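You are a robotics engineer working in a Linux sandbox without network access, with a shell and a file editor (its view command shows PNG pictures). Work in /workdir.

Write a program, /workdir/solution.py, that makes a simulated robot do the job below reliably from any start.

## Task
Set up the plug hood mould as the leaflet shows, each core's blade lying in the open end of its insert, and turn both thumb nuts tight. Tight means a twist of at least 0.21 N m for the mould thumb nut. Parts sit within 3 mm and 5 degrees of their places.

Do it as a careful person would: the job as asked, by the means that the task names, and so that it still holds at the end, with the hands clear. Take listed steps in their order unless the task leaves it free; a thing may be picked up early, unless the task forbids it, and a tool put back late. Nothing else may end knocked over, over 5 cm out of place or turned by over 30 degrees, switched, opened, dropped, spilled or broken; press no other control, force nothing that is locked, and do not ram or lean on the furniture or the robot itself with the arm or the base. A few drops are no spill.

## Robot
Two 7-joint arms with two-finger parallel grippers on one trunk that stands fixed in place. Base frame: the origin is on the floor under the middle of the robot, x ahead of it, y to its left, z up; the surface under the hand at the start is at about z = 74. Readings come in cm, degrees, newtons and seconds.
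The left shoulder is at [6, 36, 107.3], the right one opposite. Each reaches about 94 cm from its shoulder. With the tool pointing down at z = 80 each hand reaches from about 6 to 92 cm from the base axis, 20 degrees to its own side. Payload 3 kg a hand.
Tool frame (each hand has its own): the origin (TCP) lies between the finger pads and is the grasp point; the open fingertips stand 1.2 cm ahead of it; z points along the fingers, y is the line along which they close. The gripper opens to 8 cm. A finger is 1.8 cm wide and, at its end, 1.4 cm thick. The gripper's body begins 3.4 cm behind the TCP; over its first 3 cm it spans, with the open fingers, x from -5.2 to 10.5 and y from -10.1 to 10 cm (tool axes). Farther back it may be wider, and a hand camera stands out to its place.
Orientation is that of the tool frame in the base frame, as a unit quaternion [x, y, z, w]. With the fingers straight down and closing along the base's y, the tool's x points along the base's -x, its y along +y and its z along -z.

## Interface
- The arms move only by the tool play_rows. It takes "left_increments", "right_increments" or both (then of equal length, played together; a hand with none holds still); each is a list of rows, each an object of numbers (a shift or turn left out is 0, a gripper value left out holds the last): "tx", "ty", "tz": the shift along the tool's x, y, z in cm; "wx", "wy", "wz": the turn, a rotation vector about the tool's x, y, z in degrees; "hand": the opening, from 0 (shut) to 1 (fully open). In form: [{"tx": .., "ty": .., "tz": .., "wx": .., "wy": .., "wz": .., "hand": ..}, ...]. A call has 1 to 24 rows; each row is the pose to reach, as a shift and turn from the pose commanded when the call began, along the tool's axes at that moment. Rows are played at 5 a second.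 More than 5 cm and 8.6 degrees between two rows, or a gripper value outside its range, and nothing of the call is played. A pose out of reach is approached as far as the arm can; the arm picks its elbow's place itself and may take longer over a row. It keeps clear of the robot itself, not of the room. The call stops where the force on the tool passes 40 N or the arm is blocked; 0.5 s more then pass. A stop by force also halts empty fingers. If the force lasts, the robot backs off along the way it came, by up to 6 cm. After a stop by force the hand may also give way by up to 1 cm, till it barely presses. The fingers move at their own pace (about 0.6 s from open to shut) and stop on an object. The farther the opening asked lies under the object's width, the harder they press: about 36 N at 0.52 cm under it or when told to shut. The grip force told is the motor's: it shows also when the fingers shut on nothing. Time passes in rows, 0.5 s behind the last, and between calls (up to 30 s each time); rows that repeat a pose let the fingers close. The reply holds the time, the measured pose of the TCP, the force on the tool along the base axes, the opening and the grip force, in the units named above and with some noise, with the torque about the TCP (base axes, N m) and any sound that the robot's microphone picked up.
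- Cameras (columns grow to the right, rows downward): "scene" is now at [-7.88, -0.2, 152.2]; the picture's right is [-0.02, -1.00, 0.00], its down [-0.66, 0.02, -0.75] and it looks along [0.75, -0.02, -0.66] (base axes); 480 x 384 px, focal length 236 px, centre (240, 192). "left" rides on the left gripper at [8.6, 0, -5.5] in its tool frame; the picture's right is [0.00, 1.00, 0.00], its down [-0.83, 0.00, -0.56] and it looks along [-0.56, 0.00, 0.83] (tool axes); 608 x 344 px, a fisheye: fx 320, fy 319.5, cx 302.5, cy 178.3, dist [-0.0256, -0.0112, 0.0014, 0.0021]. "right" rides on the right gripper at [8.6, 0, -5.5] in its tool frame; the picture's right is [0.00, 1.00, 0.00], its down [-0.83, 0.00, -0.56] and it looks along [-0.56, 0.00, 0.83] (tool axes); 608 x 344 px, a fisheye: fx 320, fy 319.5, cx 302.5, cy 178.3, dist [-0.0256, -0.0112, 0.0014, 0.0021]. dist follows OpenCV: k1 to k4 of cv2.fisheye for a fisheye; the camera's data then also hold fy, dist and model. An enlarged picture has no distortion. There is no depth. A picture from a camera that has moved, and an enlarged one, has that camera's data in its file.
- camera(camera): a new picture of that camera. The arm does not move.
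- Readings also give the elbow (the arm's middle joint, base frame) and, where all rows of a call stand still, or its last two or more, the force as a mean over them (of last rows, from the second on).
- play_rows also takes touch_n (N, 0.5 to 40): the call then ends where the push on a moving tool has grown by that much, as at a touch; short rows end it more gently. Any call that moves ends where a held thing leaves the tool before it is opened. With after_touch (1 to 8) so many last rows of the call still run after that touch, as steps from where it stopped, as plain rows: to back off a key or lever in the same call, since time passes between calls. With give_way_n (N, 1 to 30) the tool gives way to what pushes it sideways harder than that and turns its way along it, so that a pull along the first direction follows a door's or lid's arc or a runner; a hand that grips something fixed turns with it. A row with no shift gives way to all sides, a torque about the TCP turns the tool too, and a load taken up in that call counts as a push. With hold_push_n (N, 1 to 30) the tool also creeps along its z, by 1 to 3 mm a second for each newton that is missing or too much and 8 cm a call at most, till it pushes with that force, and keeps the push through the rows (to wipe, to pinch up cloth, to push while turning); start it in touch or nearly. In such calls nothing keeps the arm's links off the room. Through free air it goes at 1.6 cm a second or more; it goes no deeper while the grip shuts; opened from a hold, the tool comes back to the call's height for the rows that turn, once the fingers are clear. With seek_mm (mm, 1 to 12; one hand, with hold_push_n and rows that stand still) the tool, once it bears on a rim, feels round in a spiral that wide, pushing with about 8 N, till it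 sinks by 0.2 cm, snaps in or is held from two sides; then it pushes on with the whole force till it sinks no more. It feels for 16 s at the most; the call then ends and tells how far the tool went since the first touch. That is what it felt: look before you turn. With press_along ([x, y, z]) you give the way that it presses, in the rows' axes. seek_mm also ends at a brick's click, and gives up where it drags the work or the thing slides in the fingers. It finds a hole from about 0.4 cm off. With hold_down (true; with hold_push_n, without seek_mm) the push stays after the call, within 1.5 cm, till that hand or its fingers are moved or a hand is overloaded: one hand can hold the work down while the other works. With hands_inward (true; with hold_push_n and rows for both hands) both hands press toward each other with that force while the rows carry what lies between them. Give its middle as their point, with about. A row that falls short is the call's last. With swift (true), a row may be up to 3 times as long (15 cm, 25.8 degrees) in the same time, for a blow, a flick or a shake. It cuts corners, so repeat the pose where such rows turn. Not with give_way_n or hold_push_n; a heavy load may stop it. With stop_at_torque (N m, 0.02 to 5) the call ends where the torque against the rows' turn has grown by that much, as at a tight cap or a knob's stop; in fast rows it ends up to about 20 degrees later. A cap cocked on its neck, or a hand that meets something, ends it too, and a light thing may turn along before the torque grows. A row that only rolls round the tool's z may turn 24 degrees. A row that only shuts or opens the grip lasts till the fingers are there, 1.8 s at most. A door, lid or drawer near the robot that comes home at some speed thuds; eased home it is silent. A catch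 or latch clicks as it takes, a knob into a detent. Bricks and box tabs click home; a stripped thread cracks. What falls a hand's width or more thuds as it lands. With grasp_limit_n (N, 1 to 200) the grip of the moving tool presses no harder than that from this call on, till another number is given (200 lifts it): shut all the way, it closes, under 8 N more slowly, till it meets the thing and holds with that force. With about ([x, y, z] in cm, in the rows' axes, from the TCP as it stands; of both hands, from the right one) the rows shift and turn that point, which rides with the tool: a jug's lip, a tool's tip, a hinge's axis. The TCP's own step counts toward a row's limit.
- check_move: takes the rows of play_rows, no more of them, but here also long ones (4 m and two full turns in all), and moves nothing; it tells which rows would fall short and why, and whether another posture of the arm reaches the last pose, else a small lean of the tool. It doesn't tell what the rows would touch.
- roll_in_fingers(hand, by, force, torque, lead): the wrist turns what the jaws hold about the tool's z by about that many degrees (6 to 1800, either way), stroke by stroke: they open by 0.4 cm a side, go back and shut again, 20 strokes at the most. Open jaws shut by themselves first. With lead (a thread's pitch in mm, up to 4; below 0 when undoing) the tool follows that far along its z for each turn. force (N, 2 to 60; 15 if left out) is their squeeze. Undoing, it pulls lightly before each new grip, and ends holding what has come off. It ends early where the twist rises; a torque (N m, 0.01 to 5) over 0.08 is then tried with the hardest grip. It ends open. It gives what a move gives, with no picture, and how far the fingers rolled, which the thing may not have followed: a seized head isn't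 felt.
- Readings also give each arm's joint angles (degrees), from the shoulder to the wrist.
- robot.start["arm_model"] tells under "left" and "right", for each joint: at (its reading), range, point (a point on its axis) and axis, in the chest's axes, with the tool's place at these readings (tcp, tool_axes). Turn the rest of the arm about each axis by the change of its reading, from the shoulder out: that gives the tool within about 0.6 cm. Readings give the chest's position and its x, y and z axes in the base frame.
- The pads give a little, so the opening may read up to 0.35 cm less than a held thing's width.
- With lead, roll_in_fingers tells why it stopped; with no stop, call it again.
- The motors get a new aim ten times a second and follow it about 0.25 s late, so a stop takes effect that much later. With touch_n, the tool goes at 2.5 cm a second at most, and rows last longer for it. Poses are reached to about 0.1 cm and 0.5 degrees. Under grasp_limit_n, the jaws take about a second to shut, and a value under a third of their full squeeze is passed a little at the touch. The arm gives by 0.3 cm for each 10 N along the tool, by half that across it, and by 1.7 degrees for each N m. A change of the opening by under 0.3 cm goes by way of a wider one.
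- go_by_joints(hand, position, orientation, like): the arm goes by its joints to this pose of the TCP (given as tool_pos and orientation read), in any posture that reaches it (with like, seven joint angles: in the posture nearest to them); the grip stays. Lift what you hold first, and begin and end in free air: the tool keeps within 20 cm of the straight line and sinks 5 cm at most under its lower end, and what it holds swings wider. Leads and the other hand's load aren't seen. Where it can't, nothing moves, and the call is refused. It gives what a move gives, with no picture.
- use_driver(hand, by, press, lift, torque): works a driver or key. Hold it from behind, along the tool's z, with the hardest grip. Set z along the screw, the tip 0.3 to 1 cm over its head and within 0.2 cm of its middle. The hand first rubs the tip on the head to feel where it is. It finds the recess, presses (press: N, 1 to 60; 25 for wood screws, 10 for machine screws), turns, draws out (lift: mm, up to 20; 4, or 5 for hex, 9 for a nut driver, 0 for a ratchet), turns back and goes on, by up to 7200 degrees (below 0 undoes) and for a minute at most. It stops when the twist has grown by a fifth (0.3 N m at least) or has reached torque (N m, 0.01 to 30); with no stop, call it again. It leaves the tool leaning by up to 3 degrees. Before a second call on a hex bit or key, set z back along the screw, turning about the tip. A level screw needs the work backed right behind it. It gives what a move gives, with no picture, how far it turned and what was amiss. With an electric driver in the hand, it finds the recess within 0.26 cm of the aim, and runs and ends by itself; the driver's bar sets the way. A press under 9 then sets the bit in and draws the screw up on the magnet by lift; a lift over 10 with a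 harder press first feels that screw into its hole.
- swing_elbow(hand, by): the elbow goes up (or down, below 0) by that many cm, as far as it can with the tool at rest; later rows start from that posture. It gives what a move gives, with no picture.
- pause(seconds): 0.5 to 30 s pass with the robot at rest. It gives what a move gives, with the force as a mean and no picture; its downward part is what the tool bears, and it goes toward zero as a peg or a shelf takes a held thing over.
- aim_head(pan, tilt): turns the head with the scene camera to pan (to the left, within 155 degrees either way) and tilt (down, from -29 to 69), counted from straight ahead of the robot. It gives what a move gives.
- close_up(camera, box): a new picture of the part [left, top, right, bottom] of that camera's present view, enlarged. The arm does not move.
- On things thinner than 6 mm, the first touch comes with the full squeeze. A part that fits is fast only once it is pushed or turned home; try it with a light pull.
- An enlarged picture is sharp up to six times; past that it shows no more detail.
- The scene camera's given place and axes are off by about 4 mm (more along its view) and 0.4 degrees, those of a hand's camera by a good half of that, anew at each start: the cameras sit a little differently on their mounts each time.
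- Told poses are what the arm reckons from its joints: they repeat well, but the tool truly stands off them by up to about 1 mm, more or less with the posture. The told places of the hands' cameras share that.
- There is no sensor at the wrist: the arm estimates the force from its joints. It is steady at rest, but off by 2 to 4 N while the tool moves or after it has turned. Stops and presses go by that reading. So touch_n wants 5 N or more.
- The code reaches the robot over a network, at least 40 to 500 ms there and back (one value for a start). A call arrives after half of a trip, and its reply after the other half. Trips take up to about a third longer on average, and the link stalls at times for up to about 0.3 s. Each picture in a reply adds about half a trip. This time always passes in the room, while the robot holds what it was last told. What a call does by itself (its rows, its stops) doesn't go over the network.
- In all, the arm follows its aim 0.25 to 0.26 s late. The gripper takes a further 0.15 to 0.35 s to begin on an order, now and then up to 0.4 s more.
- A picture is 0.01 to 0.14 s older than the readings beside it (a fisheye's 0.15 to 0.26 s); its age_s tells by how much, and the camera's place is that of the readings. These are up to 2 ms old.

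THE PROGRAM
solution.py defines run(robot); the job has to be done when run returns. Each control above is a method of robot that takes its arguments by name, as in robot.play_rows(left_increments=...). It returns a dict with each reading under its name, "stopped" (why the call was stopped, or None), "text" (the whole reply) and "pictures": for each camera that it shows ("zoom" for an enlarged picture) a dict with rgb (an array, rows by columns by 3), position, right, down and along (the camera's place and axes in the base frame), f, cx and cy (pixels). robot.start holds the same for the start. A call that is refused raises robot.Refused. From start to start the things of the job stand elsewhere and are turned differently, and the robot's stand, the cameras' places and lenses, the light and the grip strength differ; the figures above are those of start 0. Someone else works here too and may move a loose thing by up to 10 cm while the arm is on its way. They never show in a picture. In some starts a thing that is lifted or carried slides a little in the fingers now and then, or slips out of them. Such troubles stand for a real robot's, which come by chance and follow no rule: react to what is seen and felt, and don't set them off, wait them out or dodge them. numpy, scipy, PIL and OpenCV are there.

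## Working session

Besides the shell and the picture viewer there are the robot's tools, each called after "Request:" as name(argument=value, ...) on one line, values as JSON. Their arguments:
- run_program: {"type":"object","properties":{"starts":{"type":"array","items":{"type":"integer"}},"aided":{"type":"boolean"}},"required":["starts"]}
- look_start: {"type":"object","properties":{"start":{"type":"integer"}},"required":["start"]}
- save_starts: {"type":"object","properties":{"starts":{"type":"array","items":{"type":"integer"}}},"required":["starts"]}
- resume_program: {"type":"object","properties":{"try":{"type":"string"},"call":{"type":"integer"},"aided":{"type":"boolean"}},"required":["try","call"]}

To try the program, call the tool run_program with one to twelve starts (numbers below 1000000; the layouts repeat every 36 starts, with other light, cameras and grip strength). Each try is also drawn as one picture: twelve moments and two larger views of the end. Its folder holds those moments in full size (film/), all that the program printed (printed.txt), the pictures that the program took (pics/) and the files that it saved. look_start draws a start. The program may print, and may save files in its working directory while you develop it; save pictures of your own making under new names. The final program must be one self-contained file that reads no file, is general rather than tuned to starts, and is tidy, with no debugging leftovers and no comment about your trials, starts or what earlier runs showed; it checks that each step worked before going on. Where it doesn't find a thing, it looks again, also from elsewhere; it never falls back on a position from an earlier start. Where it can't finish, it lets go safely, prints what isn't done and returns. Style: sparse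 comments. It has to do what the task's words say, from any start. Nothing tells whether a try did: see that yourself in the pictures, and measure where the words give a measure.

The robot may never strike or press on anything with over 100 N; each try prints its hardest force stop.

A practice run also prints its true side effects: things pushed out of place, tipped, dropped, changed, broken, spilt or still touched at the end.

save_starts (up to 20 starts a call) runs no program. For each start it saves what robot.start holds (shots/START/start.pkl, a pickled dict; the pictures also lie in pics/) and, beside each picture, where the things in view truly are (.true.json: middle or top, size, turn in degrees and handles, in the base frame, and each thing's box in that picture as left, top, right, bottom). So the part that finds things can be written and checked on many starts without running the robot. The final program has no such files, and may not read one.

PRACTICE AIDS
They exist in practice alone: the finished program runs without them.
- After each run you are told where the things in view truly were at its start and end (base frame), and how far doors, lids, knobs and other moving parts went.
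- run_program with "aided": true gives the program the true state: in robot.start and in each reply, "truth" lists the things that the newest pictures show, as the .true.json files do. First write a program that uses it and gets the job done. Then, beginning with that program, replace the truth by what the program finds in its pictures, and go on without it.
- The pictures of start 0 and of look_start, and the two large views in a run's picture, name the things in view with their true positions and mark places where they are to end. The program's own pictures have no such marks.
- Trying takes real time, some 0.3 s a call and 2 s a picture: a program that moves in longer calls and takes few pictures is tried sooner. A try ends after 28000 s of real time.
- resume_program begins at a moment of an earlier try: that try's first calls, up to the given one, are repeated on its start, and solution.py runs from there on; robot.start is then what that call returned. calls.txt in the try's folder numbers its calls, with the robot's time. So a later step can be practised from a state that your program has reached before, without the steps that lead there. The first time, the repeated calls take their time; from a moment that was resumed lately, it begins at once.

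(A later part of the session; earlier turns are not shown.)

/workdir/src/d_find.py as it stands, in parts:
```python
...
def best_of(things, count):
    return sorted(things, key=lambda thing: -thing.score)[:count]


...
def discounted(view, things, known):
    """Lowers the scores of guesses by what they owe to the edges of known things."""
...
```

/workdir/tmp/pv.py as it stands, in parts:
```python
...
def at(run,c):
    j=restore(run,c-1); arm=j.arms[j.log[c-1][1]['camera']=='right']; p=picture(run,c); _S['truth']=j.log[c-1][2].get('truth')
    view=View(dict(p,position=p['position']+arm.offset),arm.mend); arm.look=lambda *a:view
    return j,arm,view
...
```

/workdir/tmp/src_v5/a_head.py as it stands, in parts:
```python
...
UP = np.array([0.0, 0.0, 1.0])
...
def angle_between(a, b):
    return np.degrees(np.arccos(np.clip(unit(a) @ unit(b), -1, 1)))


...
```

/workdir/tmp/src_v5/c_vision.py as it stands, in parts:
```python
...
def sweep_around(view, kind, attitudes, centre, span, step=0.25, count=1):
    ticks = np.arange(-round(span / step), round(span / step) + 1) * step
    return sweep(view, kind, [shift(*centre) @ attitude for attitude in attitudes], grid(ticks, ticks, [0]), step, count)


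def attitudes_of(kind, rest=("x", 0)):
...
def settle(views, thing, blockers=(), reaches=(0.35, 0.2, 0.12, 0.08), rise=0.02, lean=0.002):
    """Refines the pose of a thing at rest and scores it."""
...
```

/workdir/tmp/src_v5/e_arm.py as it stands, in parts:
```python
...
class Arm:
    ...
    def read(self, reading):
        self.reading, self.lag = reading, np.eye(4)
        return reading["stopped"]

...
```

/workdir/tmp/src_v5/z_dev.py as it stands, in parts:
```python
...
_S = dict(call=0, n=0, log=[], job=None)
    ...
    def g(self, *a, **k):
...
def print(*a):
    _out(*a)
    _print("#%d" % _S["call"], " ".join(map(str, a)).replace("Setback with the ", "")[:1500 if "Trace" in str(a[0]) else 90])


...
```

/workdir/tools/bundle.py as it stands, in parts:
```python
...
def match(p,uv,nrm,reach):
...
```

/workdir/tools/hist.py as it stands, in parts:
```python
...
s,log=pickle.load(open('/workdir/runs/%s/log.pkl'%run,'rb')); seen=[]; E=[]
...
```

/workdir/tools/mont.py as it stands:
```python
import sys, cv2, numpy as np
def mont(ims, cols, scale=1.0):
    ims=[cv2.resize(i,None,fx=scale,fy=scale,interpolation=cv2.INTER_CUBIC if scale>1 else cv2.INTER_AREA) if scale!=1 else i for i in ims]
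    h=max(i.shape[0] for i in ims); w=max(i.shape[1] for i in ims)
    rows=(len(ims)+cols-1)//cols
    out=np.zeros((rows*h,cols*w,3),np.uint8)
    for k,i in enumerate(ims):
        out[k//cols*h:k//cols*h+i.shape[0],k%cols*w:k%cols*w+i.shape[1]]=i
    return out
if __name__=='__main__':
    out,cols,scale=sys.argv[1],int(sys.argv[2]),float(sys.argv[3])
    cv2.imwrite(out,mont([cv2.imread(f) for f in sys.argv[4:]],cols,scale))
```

```bash
cd /workdir && python3 tools/hist.py 023_start180 "guide pin" 20 460 | cut -c1-170| head -70
```

```text
  T20 [87.6, 8.6, 76.1] y-31 t0
  T20 [93.6, 23.4, 76.1] y-84 t0
#30 found gui[93.2 23.4 76.1] h0 t0 s0.6 e4.5; gui[87.4 8.7 76.1] h0 t0 s0.5 e3.9]
#30 plan bra[52.0 13.0 75.0] h-113 t0 s0.6 e13.4 bra@-5.4 -> Move(right c1.7 w4.0 hc0.6 open6.2/5.2 pick y-23 l0 end y90 l0 SEAT sl0 at[0. 0. 2.1]) (0.2s)
#30 plan bra[68.2 19.3 75.0] h4 t0 s0.4 e7.2 bra@-5.4 -> Move(left c1.8 w4.0 hc0.6 open6.2/5.2 pick y-86 l0 end y-90 l0 SEAT sl0 at[0. 0. 2.1]) (0.1s)
#35 inspect right bra[52.0 13.0 75.0] h-113 t0 s0.6 e13.4 -> bra[52.0 13.1 75.0] h-113 t0 s0.7 e15.1 (0.8s)
#35 plan bra[52.0 13.1 75.0] h-113 t0 s0.7 e15.1 bra@-5.4 -> Move(right c1.4 w4.0 hc0.6 open6.2/5.2 pick y-23 l0 end y90 l0 SEAT sl0 at[0. 0. 2.1]) (0.2s)
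#50 plan bra[68.2 19.3 75.0] h4 t0 s0.4 e7.2 bra@5.4 -> Move(left c1.7 w4.0 hc0.6 open6.2/5.2 pick y-86 l0 end y-90 l0 SEAT sl0 at[0. 0. 2.1]) (0.1s)
#55 inspect left bra[68.2 19.3 75.0] h4 t0 s0.4 e7.2 -> bra[68.2 19.3 75.0] h2 t0 s0.7 e15.2 (0.6s)
#55 plan bra[68.2 19.3 75.0] h2 t0 s0.7 e15.2 bra@5.4 -> Move(left c1.2 w4.0 hc0.6 open6.2/5.2 pick y-88 l0 end y-90 l0 SEAT sl0 at[0. 0. 2.1]) (0.1s)
#68 plan cop[50.4 4.9 75.0] h10 t0 s0.6 e12.7 cop@-1.8 -> Move(left c1.2 w4.0 hc0.6 open6.2/5.2 pick y-80 l0 end y-90 l0 SEAT sl0 at[0. 0. 2.1]) (0.1s)
#68 plan cop[57.5 8.1 75.0] h1 t0 s0.4 e7.4 cop@-1.8 -> Move(left c1.4 w4.0 hc0.6 open6.2/5.2 pick y-89 l0 end y-90 l0 SEAT sl0 at[0. 0. 2.1]) (0.2s)
#70 inspect left cop[50.4 4.9 75.0] h10 t0 s0.6 e12.7 -> cop[50.3 5.1 75.0] h10 t0 s0.7 e15.0 (0.7s)
#70 plan cop[50.3 5.1 75.0] h10 t0 s0.7 e15.0 cop@-1.8 -> Move(left c1.2 w4.0 hc0.6 open6.2/5.2 pick y-80 l0 end y-90 l0 SEAT sl0 at[0. 0. 2.1]) (0.1s)
#83 plan cop[57.5 8.1 75.0] h1 t0 s0.4 e7.4 cop@1.8 -> Move(left c1.6 w4.0 hc0.6 open6.2/5.2 pick y-89 l0 end y-90 l0 SEAT sl0 at[0. 0. 2.1]) (0.2s)
#85 inspect left cop[57.5 8.1 75.0] h1 t0 s0.4 e7.4 -> cop[57.5 8.0 75.0] h-6 t0 s0.7 e14.0 (0.6s)
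#85 plan cop[57.5 8.0 75.0] h-6 t0 s0.7 e14.0 cop@1.8 -> Move(left c1.6 w4.0 hc0.6 open6.2/5.2 pick y-96 l0 end y-90 l0 SEAT sl0 at[0. 0. 2.1]) (0.2s)
#98 plan wid[58.8 -2.0 75.6] h94 t0 s0.5 e9.7 wid@-5.4 -> Move(left c0.3 w1.6 hc0.0 open3.0/2.8 pick y-86 l0 end y-180 l0 SEAT sl0 at[0. 0. 2.6]) (0.1s)
#98 plan wid[ 86.7 -12.2 75.6] h71 t0 s0.5 e8.9 wid@-5.4 -> Move(right c3.4 w1.6 hc0.0 open3.8/2.8 pick y71 l22 end y0 l23 SEAT sl0 at[0. 0. 2.6]) (2.6s)
#100 inspect left wid[58.8 -2.0 75.6] h94 t0 s0.5 e9.7 -> wid[58.8 -2. 75.6] h94 t0 s0.7 e12.3 (0.6s)
#100 plan wid[58.8 -2. 75.6] h94 t0 s0.7 e12.3 wid@-5.4 -> Move(left c0.3 w1.6 hc0.0 open3.0/2.8 pick y-86 l0 end y-180 l0 SEAT sl0 at[0. 0. 2.6]) (0.1s)
#113 plan wid[ 86.7 -12.2 75.6] h71 t0 s0.5 e8.9 wid@5.4 -> Move(right c3.4 w1.6 hc0.0 open3.8/2.8 pick y71 l22 end y0 l23 SEAT sl0 at[0. 0. 2.6]) (2.6s)
#118 inspect right wid[ 86.7 -12.2 75.6] h71 t0 s0.5 e8.9 -> wid[ 86.9 -12.5 75.7 ] h71 t0 s0.6 e7.2 (0.7s)
#118 plan wid[ 86.9 -12.5 75.7 ] h71 t0 s0.6 e7.2 wid@5.4 -> Move(right c3.0 w1.6 hc0.0 open3.8/2.8 pick y71 l23 end y0 l23 SEAT sl0 at[0. 0. 2.6]) (2.6s)
#132 plan sli[54.9 -3.1 75.6] h-93 t0 s0.7 e13.2 sli@-1.8 -> Move(right c1.0 w1.6 hc0.0 open3.8/2.0 pick y87 l0 end y-180 l0 SEAT sl0 at[0. 0. 2.6]) (0.3s)
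#132 plan sli[ 55.3 -19.4 75.6] h-19 t0 s0.7 e12.2 sli@-1.8 -> Move(right c0.7 w1.6 hc0.0 open3.8/2.0 pick y-19 l0 end y0 l0 SEAT sl0 at[0. 0. 2.6]) (0.2s)
#134 inspect right sli[ 55.3 -19.4 75.6] h-19 t0 s0.7 e12.2 -> sli[ 55.2 -19.3 75.6] h-19 t0 s0.8 e12.8 (0.6s)
#134 plan sli[ 55.2 -19.3 75.6] h-19 t0 s0.8 e12.8 sli@-1.8 -> Move(right c0.7 w1.6 hc0.0 open3.8/2.0 pick y-19 l0 end y0 l0 SEAT sl0 at[0. 0. 2.6]) (0.2s)
#147 plan sli[54.9 -3.1 75.6] h-93 t0 s0.7 e13.2 sli@1.8 -> Move(right c1.0 w1.6 hc0.0 open3.8/2.0 pick y87 l0 end y-180 l0 SEAT sl0 at[0. 0. 2.6]) (0.2s)
#149 inspect right sli[54.9 -3.1 75.6] h-93 t0 s0.7 e13.2 -> sli[54.9 -3.1 75.6] h-93 t0 s0.8 e15.6 (0.5s)
#149 plan sli[54.9 -3.1 75.6] h-93 t0 s0.8 e15.6 sli@1.8 -> Move(right c0.8 w1.6 hc0.0 open3.8/2.0 pick y87 l0 end y-180 l0 SEAT sl0 at[0. 0. 2.6]) (0.2s)
#162 plan gui[93.2 23.4 76.1] h0 t0 s0.6 e4.5 gui@-8.2 -> Move(left c6.0 w1.2 hc0.0 open3.4/2.4 pick y165 l38 end y90 l38 SEAT sl0 at[0. 0. 2.8]) (0.8s)
#162 plan gui[87.4 8.7 76.1] h0 t0 s0.5 e3.9X gui@-8.2 -> Move(left c2.8 w1.2 hc0.0 open3.4/2.4 pick y-15 l23 end y-90 l23 SEAT sl0 at[0. 0. 2.8]) (0.2s)
#167 inspect left gui[87.4 8.7 76.1] h0 t0 s0.5 e3.9 -> gui[87.6 8.7 76.1] h180 t0 s0.8 e5.2 (0.2s)
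#167 plan gui[87.6 8.7 76.1] h180 t0 s0.8 e5.2 gui@-8.2 -> Move(left c2.5 w1.2 hc0.0 open3.4/2.4 pick y-15 l22 end y-90 l23 SEAT sl0 at[0. 0. 2.8]) (0.2s)
  T173 [87.7, 8.7, 79.1] y-31 t0
  T174 [69.4, -9.1, 79.7] y-106 t0
  T177 [69.3, -9.1, 78.8] y-106 t0
  T178 [69.3, -9.1, 77.5] y-106 t0
#181 plan gui[93.2 23.4 76.1] h0 t0 s0.6 e4.5 gui@8.2 -> Move(left c5.2 w1.2 hc0.2 open2.6/2.4 pick y180 l38 end y-90 l38 SEAT sl0 at[0. 0. 3.3]) (1.0s)
#184 !! inspect left gui[93.2 23.4 76.1] h0 t0 s0.6 e4.5 SETBACK: the gui is not where it was seen
SB gui: the gui is not where it was seen
#193 found gui[ 93.0 -42.9 74.6] h-93 t90 s0.5 e4.4X]
#193 plan gui[ 93.0 -42.9 74.6] h-93 t90 s0.5 e4.4X gui@8.2 -> None (1.5s)
SB gui: no gui is within reach
#199 found gui[ 92.9 -19.6 74.6] h-91 t90 s0.3 e4.3X]
#199 plan gui[ 92.9 -19.6 74.6] h-91 t90 s0.3 e4.3X gui@8.2 -> None (1.4s)
#205 found gui[72.3 7.0 77.0] h94 t90 s0.4 e2.8X]
#245 search gui [67.9 -0.9 77.6] -> True (8.8s)
#245 plan gui[ 85.0 -38.8 79.1] h0 t0 s0.7 e1.7X gui@8.2 -> Move(right c8.2 w1.2 hc2.3 open3.4/2.4 pick y-60 l35 end y-15 l31 SHIFT sl-20 at[0. 0. 2.8]) (2.7s)
#248 !! inspect right gui[ 85.0 -38.8 79.1] h0 t0 s0.7 e1.7X SETBACK: the gui is not where it was seen
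SB gui: the gui is not where it was seen
#257 found gui[72.3 7.0 77.0] h94 t90 s0.4 e2.8X]
#257 plan gui[72.3 7.0 77.0] h94 t90 s0.4 e2.8X gui@8.2 -> None (1.6s)
SB gui: no gui is within reach
#263 found gui[94.8 23.8 74.6] h12 t90 s0.3 e3.0X]
#315 search gui [67.9 -0.9 77.6] -> False (11.6s)
#315 plan gui[94.8 23.8 74.6] h12 t90 s0.3 e3.0X gui@8.2 -> None (1.4s)
#323 found gui[ 91.6 -42.6 74.6] h-89 t90 s0.3 e1.7X]
#323 plan gui[ 91.6 -42.6 74.6] h-89 t90 s0.3 e1.7X gui@8.2 -> None (1.6s)
SB gui: no gui is within reach
#329 found 
#346 search gui [67.9 -0.9 77.6] -> True (4.9s)
#346 plan gui[69.0 -1.4 77.0] h-180 t90 s0.5 e3.2X gui@8.2 -> None (2.8s)
#407 search gui [67.9 -0.9 77.6] -> False (12.3s)
SB gui: no gui is in sight
#415 found gui[93.2 23.4 76.1] h-180 t0 s0.6 e4.6]
#415 plan gui[93.2 23.4 76.1] h-180 t0 s0.6 e4.6 gui@8.2 -> Move(left c6.1 w1.2 hc0.0 open3.4/2.4 pick y165 l38 end y-90 l38 SEAT sl0 at[0. 0. 2.8]) (1.0s)
#418 inspect left gui[93.2 23.4 76.1] h-180 t0 s0.6 e4.6 -> gui[93.4 23.4 76.1] h0 t0 s0.9 e1.9 (0.2s)
#418 plan gui[93.4 23.4 76.1] h0 t0 s0.9 e1.9 gui@8.2 -> Move(left c5.4 w1.2 hc0.0 open3.4/2.4 pick y165 l38 end y-90 l38 SEAT sl0 at[0. 0. 2.8]) (0.7s)
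```

```bash
cd /workdir && grep "^#184 look\|^#418 look" runs/023_start180/trace.txt | cut -c1-400; grep -B3 "the bolster is not where" runs/023_start169/trace.txt | cut -c1-300;  grep -A12 "^#3[12][0-9] .*top plate.*SEAT" runs/023_start169/trace.txt | grep "aim\|plan" | cut -c1-200; python3 tools/mont.py tmp/m.png 3 0.85 runs/023_start180/v184*.jpg runs/023_start180/v418*.jpg runs/023_start169/v279*aim.jpg
```

```text
#184 look [] v184_047_look.jpg
#418 look [guide pin[93.48 23.48 76.16] h0 t0 s0.95 e1.9 {-0.12 0.08 0.06 h0 T0}; guide pin[93.49 23.48 76.18] h-180 t0 s0.89 e2.0 {-0.11 0.08 0.08 h0 T0}] v418_099_look.jpg
   .278 play r n9  t601 [64.34, -1.11, 83.57] F [0.3, 0.6, -2.2] w 4.39 33.8 q [11, 43, 23, 96, -22, 46, -46] 
#279 load [ 0.05 -0.06 -0.    0.04 -0.16  0.26] 0.876 slid [ 0.06 -0.06 -0.    0.08 -0.17  0.27] 0.877 top plate[64.37 -1.15 82.73] h-0 t0 s0.88 e0.0 {0.07 -0.15 0.03 h-0 T0} v279_068_load.jpg
#279 aim [0. 0. 0. 0. 0. 0.] [0. 1.] v279_069_aim.jpg
Setback with the top plate: the bolster is not where it was seen
--
   .304 play r n12  t649 [64.39, -1.11, 83.61] F [-0.8, -0.4, -4.1] w 4.39 34.1 q [9, 44, 26, 95, -24, 47, -45] 
#305 load [ 0.02 -0.03 -0.    0.1  -0.01  0.31] 0.873 slid [ 0.02 -0.03 -0.01  0.19 -0.01  0.31] 0.874 top plate[64.39 -1.12 82.7 ] h-0 t0 s0.87 e0.0 {-0.01 -0.12 0.00 h-0 T0} v305_073_load.jpg
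#305 aim [0. 0. 0. 0. 0. 0.] [0. 1.] v305_074_aim.jpg
Setback with the top plate: the bolster is not where it was seen
#320 plan top plate[53.02 -1.05 74.81] h-0 t0 s0.00 e0.0 {0.02 -0.05 0.01 h-0 T0} top plate@0.0 -> Move(left c3.36 w4.4 hc1.3 open6.6/5.6 pick y-90 l0 end y-90 l0 SEAT sl0 at[0.  0.  1.7]) (0.9s) 
#323 plan top plate[53.07 -1.06 74.86] h-0 t0 s0.86 e40.0 {0.07 -0.06 0.06 h-0 T0} top plate@0.0 -> Move(left c2.82 w4.4 hc1.3 open6.6/5.6 pick y-90 l0 end y-90 l0 SEAT sl0 at[0.  0.  1.7]) (0.2s) 
#331 aim [-0.02  0.    0.   -0.01  0.   -0.28] [0.82 1.  ] v331_079_aim.jpg
```

View /workdir/tmp/m.png

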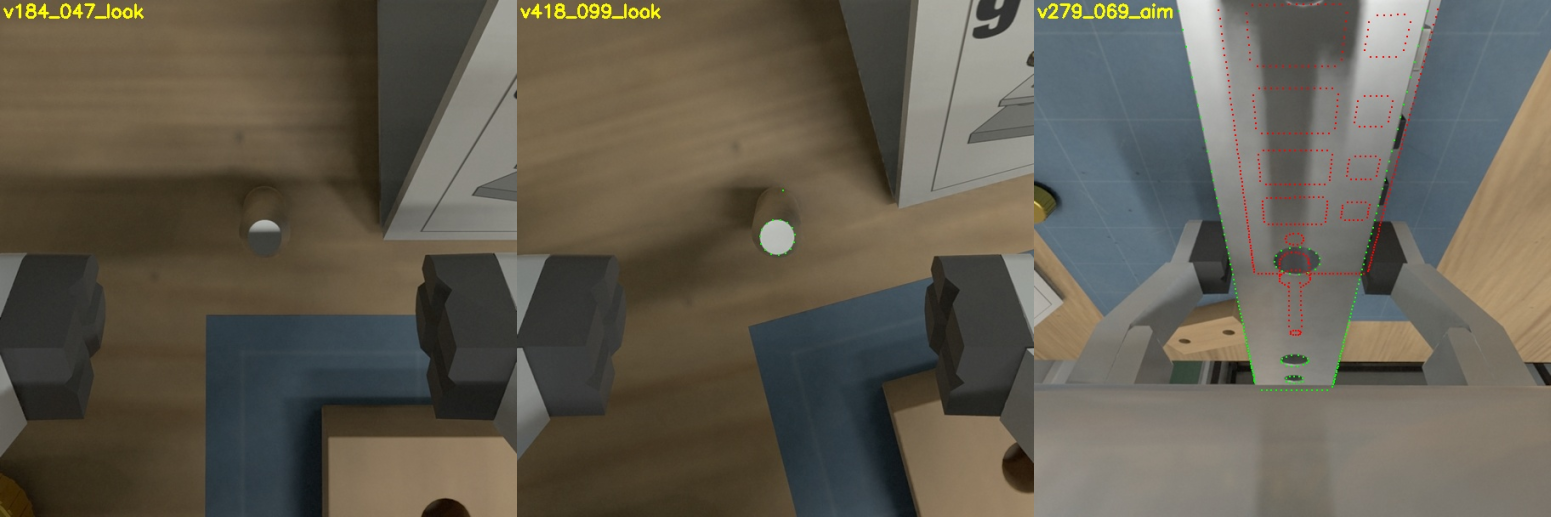

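```bash
cd /workdir && cat > tmp/t10.py <<'E'
__name__='x'; exec(open('tmp/pv.py').read())
import re
for run in [r[5:] for p in ('019','020','021','022','023') for r in sorted(glob.glob('runs/%s_*'%p))]:
    for l in open(f'runs/{run}/trace.txt'):
        m=re.match(r'#(\d+) (?:!! )?inspect (\w+) guide pin\[(.*?)\] h(\S+) t(0|180) s(\S+) e(\S+) (.*)',l)
        if not m: continue
        j,arm,view=at(run,int(m[1])); mid=np.array(m[3].split(),float); known=j.standing+arm.jaws
        G=[settle([view],g,known,rise=.05) for g in sweep_around(view,'guide pin',attitudes_of('guide pin'),mid-(0,0,2.1),.6,.15,3)]
        G=discounted(view,G,known); G=best_of([g for g in G if np.linalg.norm(g.middle-mid)<.6],1)
        true=any(t['name']=='guide pin' and np.linalg.norm(mid-t['centre'])<.7 for t in _S['truth'])
        if G and (not true or G[0].evidence<2.1): print(run,m[1],true,mid,'prior',m[6],m[7],'-> s%.2f e%.1f ang %.0f'%(G[0].score,G[0].evidence,angle_between(view.eye-mid,UP)))
E
OMP_NUM_THREADS=1 python3 tmp/t10.py; python3 tools/hist.py 023_start188 "copper" 76 262 | cut -c1-170| grep -v "^  T" | head -50
```

```text
019_start36 187 True [93.31 23.23 76.15] prior 0.67 5.2 -> s0.59 e1.1 ang 10
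019_start45 176 True [75.7  21.12 76.07] prior 0.65 4.5 -> s0.34 e1.1 ang 34
SB cop: stopped in row 15 (left hand): the held thing left the tool; the commanded pose is now the measured one
#88 found cop[61.3 11.9 74.9] h160 t0 s0.7 e13.0; cop[ 89.8 -43.8 75.9] h-114 t90 s0.3 e1.4X]
#92 search cop [69.3 -7.8 79.9] -> True (2.5s)
#92 plan cop[69.0 -7.8 77.3] h0 t0 s0.5 e8.1X cop@-1.8 -> Move(right c1.6 w4.0 hc0.6 open6.2/5.2 pick y90 l0 end y90 l0 SEAT sl0 at[0. 0. 2.1]) (0.2s)
#96 inspect right cop[69.0 -7.8 77.3] h0 t0 s0.5 e8.1X -> cop[69.3 -7.9 76.9 ] h3 t33 s0.5 e6.8X (2.2s)
#96 plan cop[69.3 -7.9 76.9 ] h3 t33 s0.5 e6.8X cop@-1.8 -> Move(right c3.0 w4.0 hc0.9 open6.2/5.2 pick y92 l11 end y90 l22 SEAT sl0 at[0. 0.5 2.4]) (0.2s)
SB cop: the cop is not in the fingers
#111 found cop[61.3 11.9 74.9] h160 t0 s0.7 e13.1; cop[ 90.0 -43.9 75.9] h66 t90 s0.3 e1.6X]
#111 plan cop[61.3 11.9 74.9] h160 t0 s0.7 e13.1 cop@-1.8 -> Move(left c2.2 w4.0 hc0.6 open6.2/5.2 pick y70 l0 end y-90 l0 SEAT sl0 at[0. 0. 2.1]) (0.3s)
#111 plan cop[ 90.0 -43.9 75.9] h66 t90 s0.3 e1.6X cop@-1.8 -> None (4.8s)
#114 inspect left cop[61.3 11.9 74.9] h160 t0 s0.7 e13.1 -> cop[61.1 11.8 74.9] h160 t0 s0.7 e14.7 (0.5s)
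#114 plan cop[61.1 11.8 74.9] h160 t0 s0.7 e14.7 cop@-1.8 -> Move(left c1.9 w4.0 hc0.6 open6.2/5.2 pick y70 l0 end y-90 l0 SEAT sl0 at[0. 0. 2.1]) (0.2s)
SB cop: the cop does not go in
#259 found cop[ 90.0 -43.9 75.9] h-114 t90 s0.3 e1.5X]
#262 search cop [69.3 -7.8 79.9] -> True (2.3s)
#262 plan cop[68.9 -7.8 77.3] h-0 t0 s0.4 e5.7X cop@-1.8 -> Move(right c1.6 w4.0 hc0.6 open6.2/5.2 pick y90 l0 end y90 l0 SEAT sl0 at[0. 0. 2.1]) (0.2s)Traceback (most recent call last):
  File "/workdir/tmp/t10.py", line 7, in <module>
    j,arm,view=at(run,int(m[1])); mid=np.array(m[3].split(),float); known=j.standing+arm.jaws
                                      ~~~~~~~~^^^^^^^^^^^^^^^^^^^^
ValueError: could not convert string to float: '74.57]'
```

```bash
cd /workdir && sed -i 's/guide pin\\\[(\.\*?)\\\]/guide pin\\[([^]]*)\\]/' tmp/t10.py && OMP_NUM_THREADS=1 python3 tmp/t10.py; python3 tools/hist.py 023_start188 "copper" 76 345 | cut -c1-170| grep  "^  T\|#2[6-9]\|#3" | head -40;  python3 tools/mont.py tmp/m.png 4 0.7 runs/023_start188/v092*.jpg runs/023_start188/v096*.jpg $(ls runs/023_start188/v12*aim.jpg | head -1) runs/023_start188/v26[3-9]*look.jpg
```

```text
019_start36 187 True [93.31 23.23 76.15] prior 0.67 5.2 -> s0.59 e1.1 ang 10
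019_start45 176 True [75.7  21.12 76.07] prior 0.65 4.5 -> s0.34 e1.1 ang 34
019_start61 205 False [63.33 -9.12 78.47] prior 0.58 3.1 -> s0.18 e-0.2 ang 33
019_start61 243 False [73.53 -3.59 76.07] prior 0.53 2.0 -> s0.12 e-0.2 ang 0
019_start69 188 True [88.29 -9.52 76.16] prior 0.68 4.7 -> s0.52 e1.4 ang 16
020_start118 160 True [52.83  2.33 76.15] prior 0.62 4.2 -> s0.45 e2.0 ang 33
020_start118 204 True [52.83  2.34 76.15] prior 0.60 4.2 -> s0.46 e2.0 ang 33
020_start123 217 False [63.24 -8.96 78.44] prior 0.58 3.1 -> s0.17 e-0.2 ang 33
021_start129 193 False [59.14 -7.08 78.5 ] prior 0.57 1.1 -> s0.10 e-0.8 ang 33
021_start134 177 True [53.47 14.78 76.07] prior 0.60 4.1 -> s0.43 e1.7 ang 33
021_start134 216 True [53.48 14.78 76.07] prior 0.64 4.3 -> s0.46 e2.0 ang 33
021_start134 240 False [73.39  0.71 77.66] prior 0.51 2.1 -> s0.11 e-1.1 ang 64
021_start136 242 False [68.23  0.82 78.49] prior 0.63 3.4 -> s0.18 e-0.2 ang 34
021_start136 261 False [76.19  8.91 76.09] prior 0.53 2.1 -> s0.07 e-1.4 ang 57
021_start140 341 False [63.27 -9.09 78.47] prior 0.57 3.0 -> s0.16 e-0.3 ang 34
022_start134 174 True [53.49 14.77 76.06] prior 0.62 4.4 -> s0.43 e1.7 ang 33
022_start144 185 True [93.62 23.35 76.1 ] prior 0.68 5.3 -> s0.48 e0.9 ang 10
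022_start179 349 False [ 77.93 -45.26  79.1 ] prior 0.80 1.2 -> s0.00 e0.0 ang 13
022_start179 544 False [80.23  7.39 76.13] prior 0.38 1.7 -> s0.17 e-0.5 ang 61
022_start179 649 False [80.24  7.4  76.13] prior 0.38 1.7 -> s0.18 e-0.3 ang 61
022_start179 830 False [80.23  7.4  76.13] prior 0.38 1.6 -> s0.20 e-0.1 ang 61
022_start179 874 False [ 77.93 -45.27  79.1 ] prior 0.79 1.2 -> s0.07 e-0.3 ang 15
022_start179 1001 False [80.24  7.36 76.13] prior 0.39 1.8 -> s0.19 e-0.2 ang 60
023_start180 184 True [93.23 23.46 76.17] prior 0.62 4.5 -> s0.57 e1.2 ang 11
023_start180 248 False [ 85.07 -38.8   79.13] prior 0.70 1.7 -> s0.03 e-0.5 ang 15
023_start180 418 True [93.22 23.46 76.17] prior 0.63 4.6 -> s0.83 e1.9 ang 11
023_start187 190 True [ 80.51 -12.28  76.06] prior 0.71 5.0 -> s0.44 e1.9 ang 33
  T76 [74.1, 19.1, 75.0] y-82 t0
  T76 [61.1, 11.9, 75.0] y70 t0
  T77 [74.1, 19.1, 78.0] y-82 t0
  T78 [69.3, -7.8, 76.4] y-90 t0
  T120 [61.2, 11.9, 77.9] y70 t0
  T121 [68.0, -4.3, 79.7] y-62 t0
  T122 [69.4, -7.8, 78.5] y-90 t0
  T134 [69.6, -8.1, 78.4] y-90 t0
  T185 [69.2, -8.0, 78.4] y-91 t0
  T230 [69.4, -8.4, 78.4] y-90 t0
  T245 [69.2, -7.8, 81.3] y-91 t0
  T246 [46.0, -5.9, 76.5] y-90 t0
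  T248 [46.1, -5.9, 75.8] y-90 t0
  T249 [46.0, -5.8, 75.0] y-90 t1
#262 search cop [69.3 -7.8 79.9] -> True (2.3s)
#262 plan cop[68.9 -7.8 77.3] h-0 t0 s0.4 e5.7X cop@-1.8 -> Move(right c1.6 w4.0 hc0.6 open6.2/5.2 pick y90 l0 end y90 l0 SEAT sl0 at[0. 0. 2.1]) (0.2s)
#266 inspect right cop[68.9 -7.8 77.3] h-0 t0 s0.4 e5.7X -> cop[69.2 -7.6 76.5] h179 t42 s0.4 e5.5X (2.0s)
#266 plan cop[69.2 -7.6 76.5] h179 t42 s0.4 e5.5X cop@-1.8 -> Move(right c4.5 w4.0 hc0.4 open6.2/5.2 pick y89 l5 end y90 l38 SHIFT sl0 at[-0. -0.8 2.3]) (0.6s)
  T272 [69.2, -7.8, 79.4] y-91 t0
  T273 [50.1, 7.9, 76.5] y-91 t42
  T275 [50.1, 8.3, 76.3] y-90 t57
  T276 [50.1, 8.3, 75.5] y-90 t57
  T277 [50.1, 9.3, 75.2] y-90 t90
#278 plan cop[46.0 -5.8 74.9] h-0 t0 s0.0 e0.0 cop@-1.8 -> Move(right c1.5 w4.0 hc0.6 open6.2/5.2 pick y90 l0 end y90 l0 SEAT sl0 at[0. 0. 2.1]) (0.2s)
#278 plan cop[50.1 8.1 74.9] h180 t0 s0.0 e0.0X cop@-1.8 -> Move(right c2.3 w4.0 hc0.7 open6.2/5.2 pick y90 l7 end y-90 l7 SEAT sl0 at[0. 0. 2.2]) (0.4s)
#280 inspect right cop[46.0 -5.8 74.9] h-0 t0 s0.0 e0.0 -> cop[46.0 -5.8 74.9] h0 t0 s0.7 e15.1 (0.6s)
#280 plan cop[46.0 -5.8 74.9] h0 t0 s0.7 e15.1 cop@-1.8 -> Move(right c1.4 w4.0 hc0.6 open6.2/5.2 pick y90 l0 end y90 l0 SEAT sl0 at[0. 0. 2.1]) (0.2s)
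  T286 [46.0, -5.8, 77.9] y-90 t0
  T289 [69.2, -7.9, 77.8] y-91 t0
#293 plan cop[50.1 8.1 74.9] h180 t0 s0.0 e0.0X cop@1.8 -> Move(right c2.3 w4.0 hc0.7 open6.2/5.2 pick y90 l7 end y-90 l7 SEAT sl0 at[0. 0. 2.2]) (0.4s)
#295 inspect right cop[50.1 8.1 74.9] h180 t0 s0.0 e0.0X -> cop[50.2 9.3 75.1] h-1 t90 s0.7 e9.8 (0.7s)
#295 plan cop[50.2 9.3 75.1] h-1 t90 s0.7 e9.8 cop@1.8 -> Move(right c7.0 w4.0 hc0.5 open6.2/5.2 pick y89 l45 end y-180 l38 SHIFT sl0 at[-0. -1. 2.2]) (2.4s)
#297 inspect right cop[50.2 9.3 75.1] h-1 t90 s0.7 e9.8 -> cop[50.2 9.3 75.1 ] h-1 t90 s0.9 e8.0 (0.6s)
#297 plan cop[50.2 9.3 75.1 ] h-1 t90 s0.9 e8.0 cop@1.8 -> Move(right c7.0 w4.0 hc0.5 open6.2/5.2 pick y89 l45 end y-180 l38 SHIFT sl0 at[-0. -1. 2.2]) (2.3s)
  T303 [50.2, 9.3, 78.2] y-64 t90
  T304 [46.8, -2.8, 80.4] y-8 t26
  T305 [45.9, -5.9, 76.5] y0 t7
  T308 [46.0, -5.9, 75.9] y0 t7
  T309 [46.0, -5.8, 75.1] y0 t7
#311 plan cop[46.0 -5.8 75.1] h90 t8 s0.0 e0.0 cop@1.8 -> Move(right c1.6 w4.0 hc0.6 open6.2/5.2 pick y180 l7 end y90 l0 SEAT sl0 at[-0. -0.1 2.1]) (0.2s)
```

View /workdir/tmp/m.png

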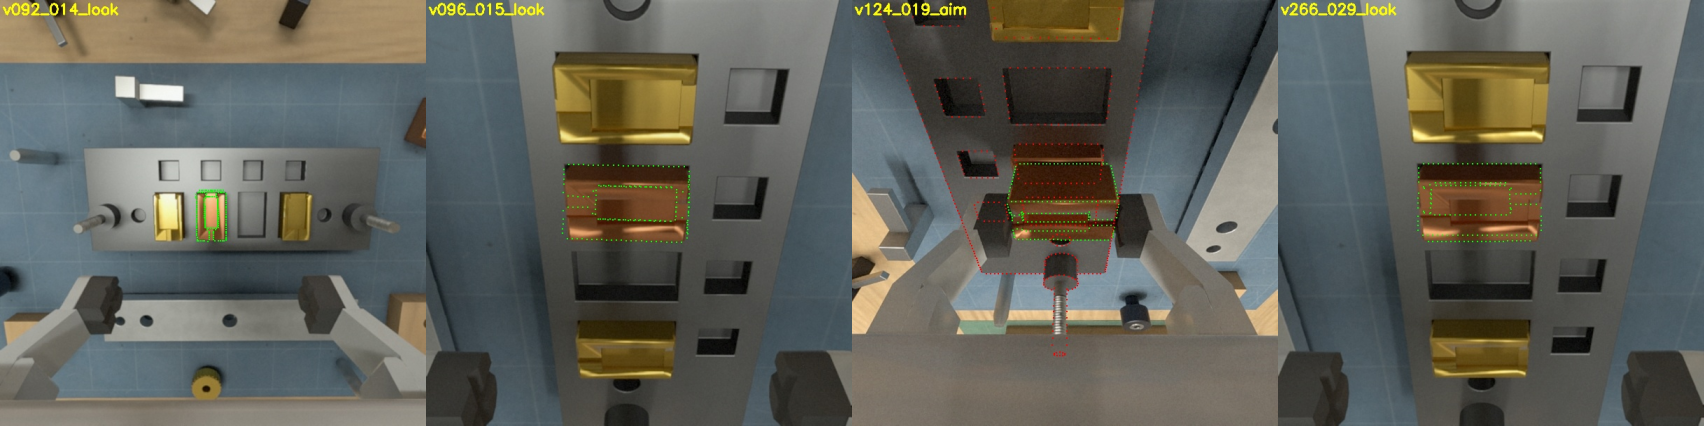

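```bash
cd /workdir && wc -l src/*.py
```

```text
    90 src/a_head.py
   225 src/b_shape.py
   252 src/c_vision.py
   148 src/d_find.py
   217 src/e_arm.py
   359 src/f_plan.py
   263 src/g_job.py
   269 src/h_run.py
   162 src/z_dev.py
  1985 total
```

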